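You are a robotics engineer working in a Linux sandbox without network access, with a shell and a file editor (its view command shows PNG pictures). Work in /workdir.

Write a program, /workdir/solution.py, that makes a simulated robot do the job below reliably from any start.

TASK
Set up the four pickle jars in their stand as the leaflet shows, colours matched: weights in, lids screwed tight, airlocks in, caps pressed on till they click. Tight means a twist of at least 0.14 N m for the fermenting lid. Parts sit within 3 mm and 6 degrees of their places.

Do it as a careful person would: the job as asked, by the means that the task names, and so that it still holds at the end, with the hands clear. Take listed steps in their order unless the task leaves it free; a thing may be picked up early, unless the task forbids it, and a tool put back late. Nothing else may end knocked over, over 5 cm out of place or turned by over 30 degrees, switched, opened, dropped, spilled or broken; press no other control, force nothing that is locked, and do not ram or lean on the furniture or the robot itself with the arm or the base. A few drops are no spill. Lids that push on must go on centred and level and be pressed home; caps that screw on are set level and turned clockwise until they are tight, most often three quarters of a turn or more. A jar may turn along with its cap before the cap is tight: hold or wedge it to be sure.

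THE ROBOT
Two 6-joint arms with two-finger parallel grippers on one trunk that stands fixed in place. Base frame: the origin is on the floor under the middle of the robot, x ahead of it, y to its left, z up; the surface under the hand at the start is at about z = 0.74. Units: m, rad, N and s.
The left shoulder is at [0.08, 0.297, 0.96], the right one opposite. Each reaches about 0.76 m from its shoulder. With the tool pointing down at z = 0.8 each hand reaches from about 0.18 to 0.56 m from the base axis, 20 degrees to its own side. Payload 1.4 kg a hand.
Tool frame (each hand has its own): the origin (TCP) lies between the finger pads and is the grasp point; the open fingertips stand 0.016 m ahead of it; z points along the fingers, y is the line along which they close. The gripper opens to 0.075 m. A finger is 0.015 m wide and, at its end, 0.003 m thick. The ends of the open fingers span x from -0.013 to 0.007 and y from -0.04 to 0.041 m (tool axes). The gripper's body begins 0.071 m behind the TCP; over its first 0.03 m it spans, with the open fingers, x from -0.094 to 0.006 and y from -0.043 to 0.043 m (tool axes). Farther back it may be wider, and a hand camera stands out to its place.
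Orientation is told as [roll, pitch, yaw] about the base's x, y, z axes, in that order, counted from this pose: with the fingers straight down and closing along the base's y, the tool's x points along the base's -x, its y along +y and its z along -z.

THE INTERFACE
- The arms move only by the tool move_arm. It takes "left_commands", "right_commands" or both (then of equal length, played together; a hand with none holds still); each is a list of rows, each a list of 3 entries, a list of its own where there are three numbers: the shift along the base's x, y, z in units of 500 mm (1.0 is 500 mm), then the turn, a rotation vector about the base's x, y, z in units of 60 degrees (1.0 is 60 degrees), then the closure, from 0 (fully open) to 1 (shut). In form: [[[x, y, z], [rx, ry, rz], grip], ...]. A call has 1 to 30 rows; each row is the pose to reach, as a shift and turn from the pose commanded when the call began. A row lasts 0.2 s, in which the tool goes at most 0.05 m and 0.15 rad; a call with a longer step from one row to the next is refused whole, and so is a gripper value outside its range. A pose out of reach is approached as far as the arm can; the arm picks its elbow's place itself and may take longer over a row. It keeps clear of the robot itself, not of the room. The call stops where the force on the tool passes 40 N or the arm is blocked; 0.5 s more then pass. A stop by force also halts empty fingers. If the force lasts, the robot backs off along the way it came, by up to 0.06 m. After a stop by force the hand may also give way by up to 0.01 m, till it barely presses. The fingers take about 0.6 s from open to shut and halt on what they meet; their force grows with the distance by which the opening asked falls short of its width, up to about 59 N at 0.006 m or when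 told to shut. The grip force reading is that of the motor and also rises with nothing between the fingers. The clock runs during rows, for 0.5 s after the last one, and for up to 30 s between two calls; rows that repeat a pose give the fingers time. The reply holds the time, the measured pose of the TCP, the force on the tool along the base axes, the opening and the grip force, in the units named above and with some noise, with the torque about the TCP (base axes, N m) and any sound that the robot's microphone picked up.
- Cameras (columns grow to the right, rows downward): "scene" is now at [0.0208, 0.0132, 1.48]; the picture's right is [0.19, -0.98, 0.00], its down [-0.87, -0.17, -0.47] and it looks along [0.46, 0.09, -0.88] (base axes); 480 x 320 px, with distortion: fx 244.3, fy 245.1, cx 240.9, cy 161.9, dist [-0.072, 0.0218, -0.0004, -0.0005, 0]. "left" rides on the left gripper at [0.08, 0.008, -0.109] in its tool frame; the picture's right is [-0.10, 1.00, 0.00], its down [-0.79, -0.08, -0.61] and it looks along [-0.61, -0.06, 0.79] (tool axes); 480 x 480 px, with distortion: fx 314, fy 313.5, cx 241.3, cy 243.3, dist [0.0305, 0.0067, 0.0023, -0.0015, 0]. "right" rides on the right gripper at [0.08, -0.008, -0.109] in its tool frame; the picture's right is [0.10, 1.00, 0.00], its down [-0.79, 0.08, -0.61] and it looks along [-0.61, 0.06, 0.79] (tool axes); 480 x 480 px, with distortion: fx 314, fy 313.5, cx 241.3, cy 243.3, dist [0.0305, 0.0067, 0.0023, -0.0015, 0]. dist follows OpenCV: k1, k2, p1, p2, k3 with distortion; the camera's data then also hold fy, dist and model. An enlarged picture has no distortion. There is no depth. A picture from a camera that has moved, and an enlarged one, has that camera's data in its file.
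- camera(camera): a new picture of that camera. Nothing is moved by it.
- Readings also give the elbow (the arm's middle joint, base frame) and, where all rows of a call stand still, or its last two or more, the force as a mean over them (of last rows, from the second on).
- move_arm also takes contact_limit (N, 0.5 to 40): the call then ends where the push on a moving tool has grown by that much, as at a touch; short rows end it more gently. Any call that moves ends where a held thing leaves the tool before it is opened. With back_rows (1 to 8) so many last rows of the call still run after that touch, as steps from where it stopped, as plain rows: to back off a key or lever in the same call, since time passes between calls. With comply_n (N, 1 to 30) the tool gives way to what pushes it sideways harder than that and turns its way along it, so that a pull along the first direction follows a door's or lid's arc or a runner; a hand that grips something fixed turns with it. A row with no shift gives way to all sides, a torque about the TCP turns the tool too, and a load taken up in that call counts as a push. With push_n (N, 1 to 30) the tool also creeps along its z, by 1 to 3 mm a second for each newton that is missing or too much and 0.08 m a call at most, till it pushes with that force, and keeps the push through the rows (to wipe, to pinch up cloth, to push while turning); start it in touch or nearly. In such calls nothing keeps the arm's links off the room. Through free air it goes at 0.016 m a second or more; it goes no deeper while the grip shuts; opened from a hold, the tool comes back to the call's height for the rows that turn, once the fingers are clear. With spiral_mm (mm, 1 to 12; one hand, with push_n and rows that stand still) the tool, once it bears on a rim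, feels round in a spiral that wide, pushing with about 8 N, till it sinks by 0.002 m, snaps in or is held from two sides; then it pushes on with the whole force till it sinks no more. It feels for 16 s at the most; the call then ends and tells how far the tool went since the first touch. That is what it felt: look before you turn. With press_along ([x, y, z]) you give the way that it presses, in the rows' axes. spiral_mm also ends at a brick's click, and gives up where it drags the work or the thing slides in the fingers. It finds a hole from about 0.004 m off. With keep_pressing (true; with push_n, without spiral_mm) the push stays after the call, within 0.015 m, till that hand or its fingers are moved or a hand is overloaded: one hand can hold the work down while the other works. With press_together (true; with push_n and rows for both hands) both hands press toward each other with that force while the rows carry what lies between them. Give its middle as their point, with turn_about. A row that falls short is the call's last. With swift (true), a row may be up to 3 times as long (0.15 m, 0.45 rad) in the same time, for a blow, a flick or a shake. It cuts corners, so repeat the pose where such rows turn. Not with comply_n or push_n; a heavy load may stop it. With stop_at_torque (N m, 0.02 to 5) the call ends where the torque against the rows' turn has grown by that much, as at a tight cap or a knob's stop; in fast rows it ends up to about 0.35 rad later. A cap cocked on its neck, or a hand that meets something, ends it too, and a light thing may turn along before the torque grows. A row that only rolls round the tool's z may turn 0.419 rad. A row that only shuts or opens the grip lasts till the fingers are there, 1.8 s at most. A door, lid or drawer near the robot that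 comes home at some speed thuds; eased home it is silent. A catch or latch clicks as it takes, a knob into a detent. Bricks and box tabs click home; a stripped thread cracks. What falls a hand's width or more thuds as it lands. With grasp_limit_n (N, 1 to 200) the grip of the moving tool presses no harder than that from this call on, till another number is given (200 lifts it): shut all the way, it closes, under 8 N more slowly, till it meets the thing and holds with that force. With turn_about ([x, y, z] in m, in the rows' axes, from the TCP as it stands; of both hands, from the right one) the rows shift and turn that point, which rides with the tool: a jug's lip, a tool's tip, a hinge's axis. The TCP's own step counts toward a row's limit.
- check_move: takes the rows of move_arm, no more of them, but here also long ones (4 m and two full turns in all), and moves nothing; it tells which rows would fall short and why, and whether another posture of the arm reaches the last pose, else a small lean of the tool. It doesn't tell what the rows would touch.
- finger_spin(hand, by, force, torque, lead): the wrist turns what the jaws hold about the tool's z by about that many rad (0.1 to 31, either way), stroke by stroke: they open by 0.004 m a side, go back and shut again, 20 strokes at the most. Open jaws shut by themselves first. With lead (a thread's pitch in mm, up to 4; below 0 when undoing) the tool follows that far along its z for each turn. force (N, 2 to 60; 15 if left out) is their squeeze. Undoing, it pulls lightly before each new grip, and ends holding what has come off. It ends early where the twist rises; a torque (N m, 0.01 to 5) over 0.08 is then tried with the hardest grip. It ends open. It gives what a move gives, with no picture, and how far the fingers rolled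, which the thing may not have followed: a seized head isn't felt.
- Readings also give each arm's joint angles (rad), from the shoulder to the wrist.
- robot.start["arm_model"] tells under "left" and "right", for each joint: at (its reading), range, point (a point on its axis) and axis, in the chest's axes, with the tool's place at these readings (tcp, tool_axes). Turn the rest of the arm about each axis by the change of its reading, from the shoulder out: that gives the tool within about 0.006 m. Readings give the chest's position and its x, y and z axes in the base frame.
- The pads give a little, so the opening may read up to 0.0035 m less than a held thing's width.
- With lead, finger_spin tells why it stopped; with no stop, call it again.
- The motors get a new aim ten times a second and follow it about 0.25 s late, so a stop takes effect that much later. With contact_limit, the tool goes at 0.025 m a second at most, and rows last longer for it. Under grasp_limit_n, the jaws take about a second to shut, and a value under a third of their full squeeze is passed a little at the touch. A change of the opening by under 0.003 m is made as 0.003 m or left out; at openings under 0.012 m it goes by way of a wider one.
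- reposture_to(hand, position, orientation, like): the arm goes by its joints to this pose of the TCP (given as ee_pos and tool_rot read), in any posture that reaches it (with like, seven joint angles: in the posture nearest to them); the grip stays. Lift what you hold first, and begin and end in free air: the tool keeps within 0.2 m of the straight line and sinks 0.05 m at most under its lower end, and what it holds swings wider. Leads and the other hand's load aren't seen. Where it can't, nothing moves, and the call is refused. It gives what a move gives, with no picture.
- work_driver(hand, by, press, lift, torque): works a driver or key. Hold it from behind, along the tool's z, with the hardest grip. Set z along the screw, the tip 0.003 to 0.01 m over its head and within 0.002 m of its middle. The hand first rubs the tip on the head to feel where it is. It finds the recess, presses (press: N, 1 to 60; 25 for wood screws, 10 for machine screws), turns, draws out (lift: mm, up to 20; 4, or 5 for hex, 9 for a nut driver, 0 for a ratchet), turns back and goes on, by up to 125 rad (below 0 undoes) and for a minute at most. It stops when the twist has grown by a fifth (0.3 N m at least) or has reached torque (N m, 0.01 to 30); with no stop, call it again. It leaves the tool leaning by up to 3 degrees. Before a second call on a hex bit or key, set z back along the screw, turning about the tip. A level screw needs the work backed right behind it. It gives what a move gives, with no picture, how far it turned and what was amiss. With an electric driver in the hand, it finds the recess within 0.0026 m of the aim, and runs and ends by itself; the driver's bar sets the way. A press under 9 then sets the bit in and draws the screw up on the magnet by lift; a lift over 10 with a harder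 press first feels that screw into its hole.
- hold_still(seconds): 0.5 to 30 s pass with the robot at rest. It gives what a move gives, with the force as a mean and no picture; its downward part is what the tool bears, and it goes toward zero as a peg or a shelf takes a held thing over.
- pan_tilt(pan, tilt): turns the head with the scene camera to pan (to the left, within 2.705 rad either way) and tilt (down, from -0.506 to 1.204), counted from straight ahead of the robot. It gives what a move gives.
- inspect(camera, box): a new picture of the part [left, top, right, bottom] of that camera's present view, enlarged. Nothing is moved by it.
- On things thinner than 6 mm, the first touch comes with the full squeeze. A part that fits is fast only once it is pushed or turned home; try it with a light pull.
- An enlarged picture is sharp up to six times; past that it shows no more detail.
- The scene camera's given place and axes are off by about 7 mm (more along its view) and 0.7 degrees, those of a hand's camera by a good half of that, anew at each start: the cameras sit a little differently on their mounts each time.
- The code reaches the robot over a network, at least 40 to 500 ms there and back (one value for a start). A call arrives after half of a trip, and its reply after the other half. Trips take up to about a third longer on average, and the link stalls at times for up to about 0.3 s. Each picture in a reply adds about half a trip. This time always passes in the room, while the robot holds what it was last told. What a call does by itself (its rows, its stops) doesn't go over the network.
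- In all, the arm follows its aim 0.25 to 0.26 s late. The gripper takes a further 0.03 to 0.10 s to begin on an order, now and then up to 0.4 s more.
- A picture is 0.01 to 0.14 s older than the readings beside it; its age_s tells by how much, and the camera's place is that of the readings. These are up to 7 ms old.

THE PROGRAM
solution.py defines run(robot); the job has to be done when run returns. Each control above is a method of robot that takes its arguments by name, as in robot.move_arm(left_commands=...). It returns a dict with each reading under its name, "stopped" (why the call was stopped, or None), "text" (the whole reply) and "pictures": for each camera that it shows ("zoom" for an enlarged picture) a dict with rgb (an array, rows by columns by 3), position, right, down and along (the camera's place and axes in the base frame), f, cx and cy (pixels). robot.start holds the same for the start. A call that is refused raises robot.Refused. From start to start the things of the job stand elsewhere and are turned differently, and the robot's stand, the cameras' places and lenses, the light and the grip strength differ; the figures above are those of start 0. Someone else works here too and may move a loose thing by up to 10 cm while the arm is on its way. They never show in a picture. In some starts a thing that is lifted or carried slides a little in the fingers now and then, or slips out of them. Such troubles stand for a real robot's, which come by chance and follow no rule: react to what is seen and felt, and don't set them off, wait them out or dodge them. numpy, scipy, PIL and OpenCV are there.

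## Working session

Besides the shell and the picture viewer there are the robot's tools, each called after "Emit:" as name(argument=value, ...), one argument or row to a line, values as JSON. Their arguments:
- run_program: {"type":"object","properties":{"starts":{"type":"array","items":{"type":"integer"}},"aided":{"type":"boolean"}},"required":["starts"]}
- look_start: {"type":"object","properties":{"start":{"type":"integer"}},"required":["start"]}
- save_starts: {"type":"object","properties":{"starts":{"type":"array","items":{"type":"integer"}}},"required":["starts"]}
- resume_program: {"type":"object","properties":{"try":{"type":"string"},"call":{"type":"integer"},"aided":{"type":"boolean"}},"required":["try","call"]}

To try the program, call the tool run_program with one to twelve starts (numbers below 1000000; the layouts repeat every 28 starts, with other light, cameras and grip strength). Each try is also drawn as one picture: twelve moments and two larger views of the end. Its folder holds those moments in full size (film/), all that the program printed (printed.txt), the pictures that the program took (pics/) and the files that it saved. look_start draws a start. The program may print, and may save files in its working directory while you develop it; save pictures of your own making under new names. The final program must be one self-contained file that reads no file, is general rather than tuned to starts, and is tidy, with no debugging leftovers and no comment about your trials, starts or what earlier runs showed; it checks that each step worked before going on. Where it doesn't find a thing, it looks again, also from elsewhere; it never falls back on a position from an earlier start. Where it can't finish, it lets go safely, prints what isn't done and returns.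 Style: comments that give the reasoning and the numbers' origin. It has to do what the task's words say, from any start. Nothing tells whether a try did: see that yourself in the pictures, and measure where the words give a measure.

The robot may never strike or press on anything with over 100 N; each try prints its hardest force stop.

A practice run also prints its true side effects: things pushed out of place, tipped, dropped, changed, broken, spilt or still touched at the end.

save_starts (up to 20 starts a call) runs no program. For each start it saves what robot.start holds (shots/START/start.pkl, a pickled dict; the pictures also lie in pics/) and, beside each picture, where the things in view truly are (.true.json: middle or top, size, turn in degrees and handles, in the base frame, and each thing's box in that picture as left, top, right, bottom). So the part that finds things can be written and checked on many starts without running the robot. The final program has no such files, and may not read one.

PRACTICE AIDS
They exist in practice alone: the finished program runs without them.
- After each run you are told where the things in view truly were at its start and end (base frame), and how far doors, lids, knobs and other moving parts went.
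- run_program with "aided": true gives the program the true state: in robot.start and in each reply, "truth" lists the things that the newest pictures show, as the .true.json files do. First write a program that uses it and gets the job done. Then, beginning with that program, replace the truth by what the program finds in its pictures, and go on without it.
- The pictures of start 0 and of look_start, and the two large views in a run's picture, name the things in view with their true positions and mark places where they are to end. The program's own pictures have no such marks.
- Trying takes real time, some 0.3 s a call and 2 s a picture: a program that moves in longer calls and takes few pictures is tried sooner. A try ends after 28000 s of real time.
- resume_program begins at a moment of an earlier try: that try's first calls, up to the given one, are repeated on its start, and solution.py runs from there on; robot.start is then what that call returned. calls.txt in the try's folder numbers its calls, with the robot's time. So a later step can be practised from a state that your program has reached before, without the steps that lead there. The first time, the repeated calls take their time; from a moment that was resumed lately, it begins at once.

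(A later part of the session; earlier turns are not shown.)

```bash
cd /workdir && wc -l src/* && cat src/i_job.py
```

```text
   74 src/a_base.py
  155 src/b_shapes.py
  171 src/c_vision.py
  105 src/d_model.py
  273 src/e_world.py
  360 src/f_survey.py
  147 src/g_control.py
  196 src/h_plan.py
  262 src/i_job.py
 1743 total


# ------------------------------------------------------------------------------------------------
# The job.
# ------------------------------------------------------------------------------------------------

# on: what a thing sits on; height: of its foot over that one's; depth: how far below the rim that is.
Seat = collections.namedtuple("Seat", "on height depth")
SEAT = {"jar": Seat("stand", 0.010, 0.016), "weight": Seat("jar", 0.069, 0.026), "lid": Seat("jar", 0.085, 0.010),
        "airlock": Seat("lid", 0.015, 0.011), "cap": Seat("airlock", 0.064, 0.010)}
CRUISE = TABLE_Z + HEIGHT["jar"] + 0.03  # an empty hand passes over whatever may have been moved into its way

# Views of the table: distance, inward bearing and height of the tool, its turn and its lean (degrees).
TOUR = ((0.30, 40, 0.97, 0, 3), (0.38, 45, 0.95, -30, 15), (0.33, 5, 0.96, 30, 0), (0.25, -10, 0.94, 0, -3),
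        (0.36, -30, 0.95, 10, 5), (0.44, 10, 0.94, 0, 25))


def parked(arm):
    """High, and drawn back to its own side, an arm hides nothing from the head."""
    return from_polar(arm, [0.26, (-25 if arm.hand == "right" else 40) * DEG, 1.16, 0, 0, -45 * DEG])


class Job:
    def __init__(self, robot):
        self.robot, self.world = robot, World(robot, Arm)
        self.planner = Planner(self.world)

    def travel(self, arm, goal, without=()):
        held = arm.held
        load = held.local(envelope(held.kind)) if held else np.zeros((0, 3))
        width = max(arm.width, (1 - arm.closure) * FULL_WIDTH)
        path = find_path(Room(self.world, without), arm, arm.tool, goal, width, load)
        if path is None:
            raise NoWay(f"the {arm.hand} arm finds no free way")
        if path:
            arm.follow(path)

    def park(self, arm):
        if norm(arm.tool.p - parked(arm).p) > 0.05:
            self.travel(arm, parked(arm))

    def begin(self):
        world = self.world
        for arm in world.arms.values():
            self.park(arm)
        world.read(self.robot.pan_tilt(pan=0.0, tilt=0.95))
        world.head = Head(world.belief, self.robot.camera(camera="scene")["pictures"]["scene"])
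        picture = world.panorama()
        world.map_room(picture)
        world.find_stand(picture)
        world.measure(picture, world.head, world.stand)
        world.search([picture])
        world.find_rack(picture)
        world.observe(picture, world.head)
        trace("missing", [str(thing) for thing in world.things if thing.local is None])
        pictures = [picture]
        for arm in world.arms.values():
            pictures += self.tour(arm)
        world.review(pictures)
        world.search(pictures)

    def survey(self, doubted=()):
        """With both arms out of the way, check all that is known and look for what is not."""
        world = self.world
        for arm in world.arms.values():
            self.park(arm)
        picture = world.panorama()
        for thing, verdict in world.observe(picture, world.head).items():
            if verdict is False or (verdict is None and thing in doubted):
                trace("LOST", thing, thing.pose.p, verdict)
                thing.forget()
        world.search([picture])
        world.observe(picture, world.head)
        trace("missing", [str(thing) for thing in world.things if thing.local is None])

    def recover(self):
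        doubted = []
        for arm in self.world.arms.values():
            thing = arm.held
            if thing and abs(arm.width - HOLD[thing.kind].width) > 0.005:
                arm.held, arm.load = None, 0.0
                thing.forget()
            if not arm.held:
                arm.open_to(FULL_WIDTH)
            if arm.tool.p[2] < CRUISE + 0.03:
                arm.shift(UP * (CRUISE + 0.03 - arm.tool.p[2]), free=arm.aim_known)
            arm.find_aim()
        self.survey(doubted)

    def tour(self, arm):
        """Views of the table from different postures; they show how the arm differs from its readings."""
        pictures = []
        for out, bearing, height, turn, tilt in TOUR:
            side = SIDE[arm.hand]
            try:
                self.travel(arm, from_polar(arm, [out, side * bearing * DEG, height, side * turn * DEG, 0, -tilt * DEG]))
            except NoWay:
                continue
            pictures.append(self.world.through_hand(arm))
            if len(pictures) <= 3:
                self.world.align(pictures[-1], arm)
            self.world.observe(pictures[-1], arm, most=12)
        self.park(arm)
        return pictures

    def look(self, arm, things, zoom=None):
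        """Measure these things, and others near, with the hand's camera and the head's. Verdicts by thing."""
        world = self.world
        verdicts = world.observe(world.through_hand(arm), arm, things, most=7)
        if zoom:
            picture = world.through_head(things[0].middle, zoom)
            for thing, verdict in world.observe(picture, world.head, things, most=6).items():
                if verdict or verdicts.get(thing) is None:
                    verdicts[thing] = verdict
        check(things)
        return verdicts

    def seated(self, kind, colour):
        if kind == "stand":
            return self.world.stand
        return next((thing for thing in self.world.known(kind) if thing.seat == colour), None)

    def seat_pose(self, kind, colour):
        seat = SEAT[kind]
        return Pose(self.seated(seat.on, colour).pose([POCKET_X[colour] * (kind == "jar"), 0, seat.height]))

    def plan(self, kind):
        """The next thing of this kind to move, the colour of the place that it is bound for, and the carry."""
        world, planner = self.world, self.planner
        loose = [thing for thing in world.known(kind) if thing.seat is None]
        grasps = planner.grasps(kind, any(is_lying(thing.pose) for thing in loose))
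        starts = {thing: planner.choices(grasps, Room(world, [thing]), thing.pose) for thing in loose}
        goals = {colour: self.seat_pose(kind, colour) for colour in COLOURS if not self.seated(kind, colour)}
        ends = {colour: planner.choices(grasps, Room(world, self.stack(colour)), goal) for colour, goal in goals.items()}
        pairs = [(thing, colour) for thing in loose for colour in goals if thing.colour in (None, colour)]
        legs = {(thing, colour): planner.direct(starts[thing], ends[colour], goals[colour]) for thing, colour in pairs}
        options = [(thing, colour, min(found, key=lambda leg: leg.cost)) for (thing, colour), found in legs.items() if found]
        if options:  # first serve what has the fewest other partners
            return min(options, key=lambda option: (min(sum(other[i] is option[i] for other in options) for i in (0, 1)),
                                                    option[2].cost))
        for thing, colour in pairs:
            found = starts[thing] and planner.indirect(thing, grasps, starts[thing], ends[colour])
            if found:
                return thing, colour, min(found, key=lambda leg: leg.cost)
        raise Mishap(f"no {kind} can be brought to its place")

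    def stack(self, colour):
        return [thing for thing in self.world.known() if thing.seat == colour]

    def pick(self, thing, leg):
        grasp, planned = leg.grasp, thing.pose
        arm, hold = grasp.arm, grasp.hold
        for other in self.world.arms.values():
            if other is not arm:
                self.park(other)
        arm.closure = 1 - hold.opening / FULL_WIDTH
        rise = grasp.rise(planned)

        def at(height):
            tool = thing.pose @ planned.inv() @ leg.pick
            return tool.moved(UP * height)

        def confirm(zoom):
            if not self.look(arm, [thing], zoom).get(thing):
                raise Mishap(f"the {thing} is not where it was")

        high = max(rise, CRUISE - leg.pick.p[2])
        self.travel(arm, at(high))
        confirm(3)
        if high > rise + 0.03:
            arm.glide(at(rise), 0.02)
            confirm(None)
        arm.glide(at(rise))
        arm.glide(at(0.0))
        confirm(None)
        arm.settle(Pose(), at(0.0), 0.0015)
        arm.grip(hold.force)
        if abs(arm.width - hold.width) > 0.005:
            raise Mishap(f"the grip on the {thing} is {arm.width * 1000:.0f} mm wide")
        local = arm.tool.inv() @ thing.pose  # the pads centre it, and set its axis square to their travel
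        local = Pose(local.p, rot(swing(local.z, local.z * [1, 0, 1])) @ local.R)
        local.p[1] = 0.0
        axes = both(arm.tool.R)
        doubt = axes @ np.diag(np.square([0.001, 0.0003, 0.001, 0.4 * DEG, DEG, 0.4 * DEG])) @ axes.T
        thing.put(arm.tool @ local, doubt, arm)
        arm.held, arm.load, arm.point = thing, hold.load, local(UP * HEIGHT[thing.kind] / 2)
        arm.shift(UP * 0.03)
        confirm(None)

    def tool_for(self, thing, pose, like):
        """The tool's pose, turned as little as can be from like, that gives the held thing this pose."""
        R = rot(swing(like.R @ thing.local.z, pose.z)) @ like.R
        return Pose(pose.p - R @ thing.local.p, R)

    def bring(self, thing, colour, leg, across):
        """Hold the thing just over its place."""
        arm, seat = thing.holder, SEAT[thing.kind]
        below = self.seated(seat.on, colour)

        def over(gap):
            return self.tool_for(thing, self.seat_pose(thing.kind, colour), leg.put).moved(UP * (seat.depth + gap))

        self.travel(arm, over(0.03))
        self.look(arm, [thing, below], 4)
        arm.glide(over(0.008))
        self.look(arm, [thing, below], 6)
        arm.settle(thing.local, over(0.003) @ thing.local, across)
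        return over

    def release(self, arm, pose, doubt, beside, spare):
        thing = arm.held
        arm.load = 0.0
        arm.press(0.0, rows=1)
        arm.open_to(min(FULL_WIDTH, HOLD[thing.kind].width + spare))
        thing.rest(pose, doubt, beside)
        arm.held = None

    def set_in(self, thing, colour, leg):
        arm, seat = thing.holder, SEAT[thing.kind]
        over = self.bring(thing, colour, leg, 0.0005)
        check([thing])
        arm.glide(over(-seat.depth), 0.004, free=False)
        trace("down", (thing.pose.p - self.seat_pose(thing.kind, colour).p) * 1e3)
        arm.press(4.0)
        trace("pressed", (thing.pose.p - self.seat_pose(thing.kind, colour).p) * 1e3)
        check([thing])
        self.release(arm, self.seat_pose(thing.kind, colour), spread(0.001, 0.001, 0.5 * DEG), self.seated(seat.on, colour),
                     0.008 if thing.kind == "weight" else 0.02)
        thing.seat = colour
        arm.shift(UP * (leg.grasp.rise(thing.pose) + 0.015))
        self.look(arm, [thing], 6)

    def twist(self, arm, jar, angle, push, start):
        """Turn the held lid clockwise about its jar's axis, pushing down; returns the torque at the end."""
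        lid, axis = arm.held.pose, jar.pose.p
        level = arm.tool.turned_about(lid.p, swing(lid.z, UP)).moved((axis - lid.p) * [1, 1, 0])
        rising, turning = int(abs(push - start) / 3), int(np.ceil(angle / (4.5 * DEG)))
        tools = [level] * rising + [level.turned_about(axis, -UP * angle * (i + 1) / turning) for i in range(turning)]
        arm.follow(tools, push=np.r_[np.linspace(start, push, rising), [push] * turning], free=False)
        return arm.torque[2]

    def set_down(self, thing, leg):
        arm = thing.holder
        goal = self.tool_for(thing, leg.pose, leg.put)
        self.travel(arm, goal.moved(UP * 0.03))
        self.look(arm, [thing], 3)
        arm.glide(self.tool_for(thing, leg.pose, leg.put), 0.006, free=False)
        arm.press(2.0)
        pose = thing.pose
        pose = lying(thing.middle, np.arctan2(*pose.z[1::-1]), thing.kind) if is_lying(pose) else Pose(np.r_[pose.p[:2], TABLE_Z])
        self.release(arm, pose, sliding(thing.kind, pose, 0.002), arm, 0.02)
        arm.shift(UP * leg.grasp.rise(pose))
        self.look(arm, [thing], 3)

    def step(self, kind):
        thing, colour, leg = self.plan(kind)
        trace("PLAN", thing, thing.pose.p, colour, leg.grasp, round(leg.cost, 2), leg.final)
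        self.pick(thing, leg)
        if leg.final:
            self.set_in(thing, colour, leg)
        else:
            self.set_down(thing, leg)
```

```bash
cd /workdir && cat src/g_control.py
```

```text
# ------------------------------------------------------------------------------------------------
# Moving an arm. Its joints are soft springs with friction, so each command is the wanted angle,
# plus the lag that friction will cause, plus the wind-up that gives a wanted force.
# ------------------------------------------------------------------------------------------------

STIFFNESS = np.array([80.0, 80, 80, 10, 10, 10])  # N m per rad, from pressing on the table
LAG, LAG_PER_TORQUE = np.array([3, 2.5, 1.5, 5, 3, 2.5]) * 1e-3, 1.1e-3  # rad, and rad per N m that the joint bears
SCATTER = np.array([1.5, 3, 4, 4, 2, 2]) * 1e-3  # rad: how exactly a joint stops, once it slips
SUBSETS = [list(some) for count in range(1, 7) for some in itertools.combinations(range(6), count)]


class Mishap(Exception):
    """A step did not go as planned; the job looks again and goes on from what it finds."""


class NoWay(Mishap):
    """There is no free way to a pose; nothing has moved."""


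class Arm(ArmModel):
    def __init__(self, world, hand, reading):
        super().__init__(world.belief, hand, reading)
        self.world, self.aim, self.aim_known = world, self.read_pose(reading), True
        self.command, self.closure, self.held, self.sounds = self.q, 0.0, None, ""
        self.point = np.zeros(3)  # where, in the tool's frame, loads and pushes act
        self.way = np.zeros(6)  # from -1 to 1: which way each joint is leaning on its friction
        self.friction = np.ones(6)  # of each joint, against the usual

    def send(self, commands, **options):
        """Play these joint commands, a row each, with more rows where a step would be too long."""
        poses, last = [], self.aim
        for command in commands:
            step = last.twist_to(Posture(self.hand, command).tool)
            parts = int(max(norm(step[:3]) / 0.042, norm(step[3:]) / 0.13)) + 1
            poses += [last.nudged(step * (i + 1) / parts) for i in range(parts)]
            last = poses[-1]
        self.command = commands[-1]
        for first in range(0, len(poses), 30):
            twists = [self.aim.twist_to(pose) for pose in poses[first:first + 30]]
            rows = [[list(twist[:3] / 0.5), list(twist[3:] / (60 * DEG)), self.closure] for twist in twists]
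            reply = self.world.robot.move_arm(**{self.hand + "_commands": rows}, **options)
            self.world.read(reply)
            self.aim = self.aim.nudged(twists[-1])
            self.sounds += " ".join(str(reply[key]) for key in reply if "sound" in key or "hear" in key)
            trace("TAIL", reply["text"].split("head pan")[1].split("\n", 1)[1]) if reply["text"].split("head pan")[-1].strip().count("\n") else None
            if reply["stopped"] or "out of reach" in reply["text"]:
                trace("STOP", reply["stopped"], self.width, self.force)
                self.aim, self.command, self.aim_known = self.read_pose(reply), self.q, False
                self.way[:] = 0
                raise Mishap(f"the {self.hand} arm was stopped: {reply['stopped'] or 'out of reach'}")

    def wind_up(self, q, push):
        """What the joints need beyond q to bear the load, and to push down with so many newtons."""
        posture = Posture(self.hand, q)
        return posture.slopes(posture.tool(self.point))[2] * (self.load - push) / STIFFNESS

    def drive(self, path, push=0.0, free=True, rest=1):
        """Go through these joint readings. In free air, where the arm ends tells its friction."""
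        commands, last = [], self.q
        for q, force in zip(path, np.broadcast_to(push, len(path))):
            self.way = np.clip(self.way + (q - last) / 0.002, -1, 1)
            lag = LAG + LAG_PER_TORQUE * np.abs(Posture(self.hand, q).gravity(self.load))
            commands.append(q + self.way * self.friction * lag + self.wind_up(q, force))
            last = q
        record("from", self.hand, self.q, np.array(path), np.array(commands), self.load, push, free)
        self.send(commands + commands[-1:] * rest)
        record("to", self.hand, self.q, self.force, self.torque, self.way.copy())
        if free:
            short = np.clip((last - self.q) * np.trunc(self.way) / lag, -1, 1)
            self.friction = np.clip(self.friction + 0.1 * short, 0.5, 2.0)
        trace("  drive", self.hand, len(path), "short", np.round((last - self.q) * 1e3), "xyz", np.round((Posture(self.hand, last).tool.p - Posture(self.hand, self.q).tool.p) * 1e3, 1), "F", self.force, self.torque, "w", self.width)

    def follow(self, tools, **options):
        self.drive([self.joints(tool) for tool in tools], **options)

    def glide(self, goal, pace=0.012, **options):
        """A short, straight move of the tool, slower at both ends."""
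        start = self.tool
        twist = start.twist_to(goal)
        self.follow([start.nudged(twist * part) for part in eased(max(norm(twist[:3]) / pace, norm(twist[3:]) / 0.08))],
                    **options)

    def shift(self, by, **options):
        self.glide(self.tool.moved(by), **options)

    def settle(self, local, goal, across, upright=0.002):
        """Bring a frame that rides with the tool (local) to goal, within across (m) sideways.

        A joint that slips stops a little anywhere, so only those are moved that gain more than they add."""
        scale = 1 / np.array([across, across, upright, DEG, DEG, 3 * DEG])
        for _ in range(6):
            now = self.tool @ local
            error = scale * now.twist_to(goal)
            if norm(error) < 1.3:
                break
            slopes = scale[:, None] * self.posture.slopes(self.base.inv()(now.p))
            best, least = None, error @ error
            for some in SUBSETS:
                step = np.zeros(6)
                step[some] = np.linalg.lstsq(slopes[:, some], error, rcond=None)[0]
                cost = norm(error - slopes @ step) ** 2 + norm(slopes[:, some] * SCATTER[some]) ** 2 + step @ step / 0.05 ** 2
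                if cost < least:
                    best, least = step, cost
            if best is None:
                break
            self.way = np.sign(best)
            self.drive([self.q + best])
        trace("  settled", np.round((self.tool @ local).twist_to(goal) * ([1e3] * 3 + [57] * 3), 1))

    def press(self, force, rows=3, start=0.0):
        """Push straight down from where the tool is, rising from start to force (N) over so many rows."""
        self.way[:] = 0
        self.drive([self.q] * rows, push=np.linspace(start, force, rows + 1)[1:], free=False)

    def sink(self, force, start=0.0):
        """Push down until the tool goes no deeper; going down uses the wind-up, so it is renewed."""
        for _ in range(5):
            height = self.tool.p[2]
            self.press(force, 2 + int(abs(force - start) / 3), start)
            if height - self.tool.p[2] < 0.001:
                break
            start = force

    def open_to(self, width):
        self.closure = float(np.clip(1 - width / FULL_WIDTH, 0, 1))
        self.send([self.command] * 3)

    def grip(self, force):
        self.closure = 1.0
        self.send([self.command] * 7, grasp_limit_n=force)

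    def find_aim(self):
        """After a stop, the commanded pose is known only roughly; a move by joints sets it anew."""
        if not self.aim_known:
            self.aim = Posture(self.hand, self.q).tool
            angles = Rotation.from_matrix(self.aim.R @ TOOL_DOWN).as_euler("xyz")
            self.world.read(self.world.robot.reposture_to(hand=self.hand, position=list(self.aim.p), orientation=list(angles)))
            self.aim_known = True


def eased(steps):
    """Shares of a way, about that many, closer together at both ends."""
    count = int(np.ceil(steps * 1.3 + 0.5))
    part = np.arange(1, count + 1) / count
    return part - 0.6 * np.sin(2 * np.pi * part) / (2 * np.pi) * (count > 2)
```

```bash
cd /workdir && cat src/h_plan.py src/a_base.py
```

```text
# ------------------------------------------------------------------------------------------------
# Planning: which hand takes a thing and how, by way of which free places, and along which path.
# ------------------------------------------------------------------------------------------------

# height: of the grip on the thing; depth: from the fingertip back to the grip; width: what is
# gripped; opening: of the fingers round it; force: of the grip (N); load: the thing's weight (N).
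Hold = collections.namedtuple("Hold", "height depth width opening force load tilts")
HOLD = {"jar": Hold(0.070, 0.016, 0.056, 0.075, 45, 2.4, range(10, 71, 10)),
        "weight": Hold(0.0185, 0.007, 0.014, 0.032, 20, 0.3, range(10, 56, 5)),
        "lid": Hold(0.0105, 0.008, 0.060, 0.075, 30, 0.1, range(10, 56, 5)),
        "airlock": Hold(0.060, 0.012, 0.030, 0.048, 12, 0.1, range(10, 76, 5)),
        "cap": Hold(0.0095, 0.007, 0.036, 0.052, 12, 0.0, range(10, 56, 5))}
HEADINGS = sorted(np.arange(-105, 106, 15) * DEG, key=abs)  # of the lean, from straight away from the shoulder
NEAR, WIDE = 0.004, 0.015  # m kept from other things: at a grasp, and on the way
REGRASP = 3.0  # the cost of setting a thing down on the way, against that of awkward poses
# The robot itself, with the margin that it keeps: the plate, and the arms' feet on it.
TRUNK = [Block((0.08, 0), 0, (0.095, 0.43), 0.87)] + [Block(yaw_axis(hand), 0, (0, 0), 1.0, 0.07) for hand in SIDE]


class Room:
    """All that a hand must keep clear of, but for the things that it is working on."""

    def __init__(self, world, without=()):
        table = world.table
        corners = table.middle + (lattice((-1, 1), (-1, 1), [0])[:, :2] * table.half) @ about(2, table.heading)[:2, :2].T
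        walls = [Block((0.5, np.sort(corners[:, 1])[1] - 1.025), 0, (2, 1), 3.0),
                 Block((np.sort(corners[:, 0])[2] + 1.0, 0), 0, (1, 2), 3.0)]
        self.blocks = [block_of(thing) for thing in world.known() if thing.holder is None and thing not in without]
        self.blocks += [*filter(None, (world.leaflet, world.rack)), *TRUNK, *walls]
        self.middle, self.half, self.top, self.radius, heading = (
            np.array([getattr(block, name) for block in self.blocks]) for name in ("middle", "half", "top", "radius", "heading"))
        self.cos, self.sin = np.cos(heading), np.sin(heading)

    def distances(self, points):
        x, y = points[:, :1] - self.middle[:, 0], points[:, 1:2] - self.middle[:, 1]
        u, v = np.abs(x * self.cos + y * self.sin) - self.half[:, 0], np.abs(y * self.cos - x * self.sin) - self.half[:, 1]
        flat = np.hypot(np.maximum(u, 0), np.maximum(v, 0)) + np.minimum(np.maximum(u, v), 0) - self.radius
        over = points[:, 2:] - self.top
        return (np.hypot(np.maximum(flat, 0), np.maximum(over, 0)) + np.minimum(np.maximum(flat, over), 0)).min(1)

    def clearance(self, arm, tool, width, load=np.zeros((0, 3)), slack=0.0):
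        """How far the hand, and the points of its load, stay from all else; -1 if out of reach."""
        posture = arm.posture_for(tool, slack)
        if posture is None:
            return -1.0
        links = np.vstack([arm.base(posture.points[2:5]), tool([-0.044, 0, -0.12])])
        bulk = tool(np.vstack([BODY, CAMERA, BRACKET]))
        distances = self.distances(np.vstack([links, bulk, tool(np.vstack([fingers(round(width, 3)), load]))]))
        return min(distances[:4].min() - LINK_RADIUS, distances[4:].min(), bulk[:, 2].min() - TABLE_Z)


@functools.lru_cache(None)
def fingers(width):
    return np.vstack([finger_points(width, side) for side in (1, -1)])


class Grasp:
    """A hand's hold on a round thing. The fingers close square to its axis and lean from it by tilt."""

    def __init__(self, arm, kind, tilt):
        self.arm, self.kind, self.tilt, self.hold = arm, kind, tilt, HOLD[kind]
        self.point = np.array([0.004, 0, 0.016]) + self.hold.depth * np.array([-0.3, 0, -0.95])  # up the finger's middle

    def __repr__(self):
        return f"{self.arm.hand} {self.tilt / DEG:.0f}"

    def tool(self, pose, heading):
        R = (pose.R if is_lying(pose) else EYE) @ leaning(heading, self.tilt)
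        return Pose(pose(UP * self.hold.height) - R @ self.point, R)

    def rise(self, pose):
        """How far above the grasp the fingertips pass over the thing, with 12 mm to spare."""
        top = RADIUS[self.kind] if is_lying(pose) else HEIGHT[self.kind] - self.hold.height
        return top + self.hold.depth + 0.012

    def best(self, room, pose):
        """The cost and the tool's pose of the best way to have this hold on a thing at pose."""
        offset = pose.p - yaw_axis(self.arm.hand)
        away = np.arctan2(offset[1], offset[0])
        best = np.inf, None
        for turn in [0.0] if is_lying(pose) else HEADINGS:
            heading = np.pi * (self.tilt < 0) if is_lying(pose) else away + turn
            tool = self.tool(pose, heading)
            # Least awkward: the wrist right over the grip (at 10 degrees), and little sway in it.
            cost = ((np.arccos(-tool.z[2]) - 10 * DEG) / (50 * DEG)) ** 2 + (turn / (70 * DEG)) ** 2
            if cost > best[0]:
                break
            gap = min(room.clearance(self.arm, tool, self.hold.opening), 0.03)
            if gap > NEAR and room.clearance(self.arm, tool.moved(UP * self.rise(pose)), self.hold.opening) > NEAR:
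                cost += (0.007 / gap) ** 2 + (0.3 / (self.arm.posture_for(tool, 0.0).q[2] - 0.2)) ** 2
                best = min(best, (cost, tool), key=lambda each: each[0])
        return best

    def sweep(self, room, pose):
        """The widest run of headings, the anticlockwise end first, through which this hold can turn a thing."""
        offset = pose.p - yaw_axis(self.arm.hand)
        headings = np.arctan2(offset[1], offset[0]) + np.arange(90, -91, -5) * DEG
        free = [room.clearance(self.arm, self.tool(pose, heading), self.hold.opening, slack=-0.1) > 0.008 for heading in headings]
        runs = [[heading for heading, _ in run] for ok, run in itertools.groupby(zip(headings, free), lambda each: each[1]) if ok]
        return max(runs, key=len, default=[])


def polar(arm, tool):
    """A tool's pose as distance, bearing and height about the arm's yaw axis, and three angles."""
    offset = tool.p - yaw_axis(arm.hand)
    bearing = np.arctan2(offset[1], offset[0])
    angles = Rotation.from_matrix(about(2, -bearing) @ tool.R @ TOOL_DOWN).as_euler("ZXY")
    return np.r_[norm(offset[:2]), bearing, tool.p[2], angles]


def from_polar(arm, values):
    out, bearing, height, heading, roll, pitch = values
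    return Pose(yaw_axis(arm.hand) * [1, 1, 0] + about(2, bearing) @ [out, 0, height],
                about(2, bearing + heading) @ about(0, roll) @ about(1, pitch) @ TOOL_DOWN)


def find_path(room, arm, start, goal, width, load):
    """Tool poses, a row each: up, round the yaw axis (which keeps a load upright) and down. Or None."""
    def steps(a, b, pace):
        return max(norm(np.r_[b[0] - a[0], (b[1] - a[1]) * max(a[0], b[0]), b[2] - a[2]]) / pace,
                   norm(b[3:] - a[3:] + [b[1] - a[1], 0, 0]) / (3 * pace))

    def clear(a, b, least):
        count = int(steps(a, b, 0.012)) + 2
        return all(room.clearance(arm, from_polar(arm, a + part * (b - a)), width, load, 0.055) > least
                   for part in np.linspace(0, 1, count)[:0:-1])

    first, last = polar(arm, start), polar(arm, goal)
    margins = [min(WIDE, max(room.clearance(arm, tool, width, load, 0.055), 0.0) - 0.003) for tool in (start, goal)]
    options = itertools.product(min(first[2], last[2]) + np.arange(0.01, 0.33, 0.03), (0, 0.04, 0.1, 0.2), (0, 0.04, 0.1, 0.2))
    for height, *pulls in sorted(options, key=lambda option: option[0] + option[1] + option[2]):
        over = [np.r_[max(end[0] - pull, min(end[0], 0.25)), end[1], max(end[2], height), end[3:]]
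                for end, pull in zip((first, last), pulls)]
        if clear(first, over[0], margins[0]) and clear(last, over[1], margins[1]) and clear(*over, WIDE - 0.0031):
            corners = [first, *over, last]
            return [from_polar(arm, a + part * (b - a)) for a, b in zip(corners, corners[1:]) if steps(a, b, 1) > 1e-4
                    for part in eased(steps(a, b, 0.03))]
    return None


# One carry: the tool's pose at each end, where the thing is to be then, and whether that is its place.
Leg = collections.namedtuple("Leg", "cost grasp pick put pose final")


class Planner:
    def __init__(self, world):
        self.world = world

    def grasps(self, kind, on_side):
        """A thing on its side is gripped across its axis, so the lean from that axis takes other values."""
        tilts = set(HOLD[kind].tilts) | (set(range(-135, 136, 15)) - {0, 15, -15} if on_side else set())
        return [Grasp(arm, kind, tilt * DEG) for arm in self.world.arms.values() for tilt in sorted(tilts)]

    def choices(self, grasps, room, pose):
        found = {grasp: grasp.best(room, pose) for grasp in grasps}
        return {grasp: each for grasp, each in found.items() if each[1] is not None}

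    def free_places(self, thing, room):
        """Poses on bare table, well apart, the roomiest and handiest first."""
        points = lattice(np.arange(0.26, 0.66, 0.015), np.arange(-0.45, 0.46, 0.015), [TABLE_Z])
        size = HEIGHT[thing.kind] / 2 if is_lying(thing.pose) else RADIUS[thing.kind]
        gaps = np.minimum(room.distances(points), -self.world.table.outside(points)) - size
        merit = np.minimum(gaps, 0.06) - 0.1 * np.linalg.norm(points[:, :2] - (0.36, 0), axis=1)
        places = []
        for point in points[[i for i in np.argsort(-merit) if gaps[i] > 0.018]]:
            if len(places) < 14 and all(norm(point - other) > 0.055 for other in places):
                places.append(point)
        poses = [Pose(point) for point in places]
        if is_lying(thing.pose):
            poses += [lying(point, heading, thing.kind) for point in places[:6] for heading in np.arange(0, 360, 45) * DEG]
        return poses

    def direct(self, starts, ends, goal):
        return [Leg(starts[grasp][0] + cost, grasp, starts[grasp][1], tool, goal, True)
                for grasp, (cost, tool) in ends.items() if grasp in starts]

    def indirect(self, thing, grasps, starts, ends):
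        """First legs of the ways that set the thing down once or twice."""
        room = Room(self.world, [thing])
        places = [(pose, self.choices(grasps, room, pose)) for pose in self.free_places(thing, room)]
        onward = {grasp: cost for grasp, (cost, _) in ends.items()}  # with this grasp, what is left to pay
        legs = []
        for _ in range(2):
            later = dict(onward)
            for pose, holds in places:
                rest = REGRASP + min((cost + onward.get(grasp, np.inf) for grasp, (cost, _) in holds.items()), default=np.inf)
                for grasp, (cost, tool) in holds.items():
                    later[grasp] = min(later.get(grasp, np.inf), cost + rest)
                    if grasp in starts and rest < np.inf:
                        legs.append(Leg(starts[grasp][0] + cost + rest, grasp, starts[grasp][1], tool, pose, False))
            if legs:
                break
            onward = later
        return legs
import collections
import functools
import itertools

import cv2
import numpy as np
from scipy.spatial.transform import Rotation

TABLE_Z = 0.74
UP = np.array([0.0, 0.0, 1.0])
EYE = np.eye(3)
DEG = np.pi / 180
COLOURS = ("green", "red", "yellow", "purple")  # the stand's labels, in their order
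TOOL_DOWN = np.diag([-1.0, 1.0, -1.0])  # the tool's axes at roll = pitch = yaw = 0


def rot(vector):
    return Rotation.from_rotvec(vector).as_matrix()


def rotvec(matrix):
    return Rotation.from_matrix(matrix).as_rotvec()


def norm(vector):
    return float(np.linalg.norm(vector))


def unit(vectors):
    return vectors / (np.linalg.norm(vectors, axis=-1, keepdims=True) + 1e-12)


def skew(v):
    return np.array([[0, -v[2], v[1]], [v[2], 0, -v[0]], [-v[1], v[0], 0.0]])


def swing(a, b):
    """The smallest turn (a rotation vector) that takes direction a to direction b."""
    axis = np.cross(a, b)
    return unit(axis) * np.arctan2(norm(axis), a @ b)


class Pose:
    """A rigid frame: origin p and axes R (in columns)."""

    def __init__(self, p=(0, 0, 0), R=EYE):
        self.p, self.R = np.array(p, float), np.array(R, float)

    def __matmul__(self, other):
        return Pose(self.p + self.R @ other.p, self.R @ other.R)

    def __call__(self, points):
        return np.asarray(points) @ self.R.T + self.p

    @property
    def z(self):
        return self.R[:, 2]

    def inv(self):
        return Pose(-self.R.T @ self.p, self.R.T)

    def moved(self, shift, turn=None):
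        """Shifted, and turned about its own origin; both in the outer frame's axes."""
        return Pose(self.p + shift, self.R if turn is None else rot(turn) @ self.R)

    def nudged(self, twist):
        return self.moved(twist[:3], twist[3:])

    def twist_to(self, other):
        return np.r_[other.p - self.p, rotvec(other.R @ self.R.T)]

    def turned_about(self, point, turn):
        R = rot(turn)
        return Pose(point + R @ (self.p - point), R @ self.R)
```

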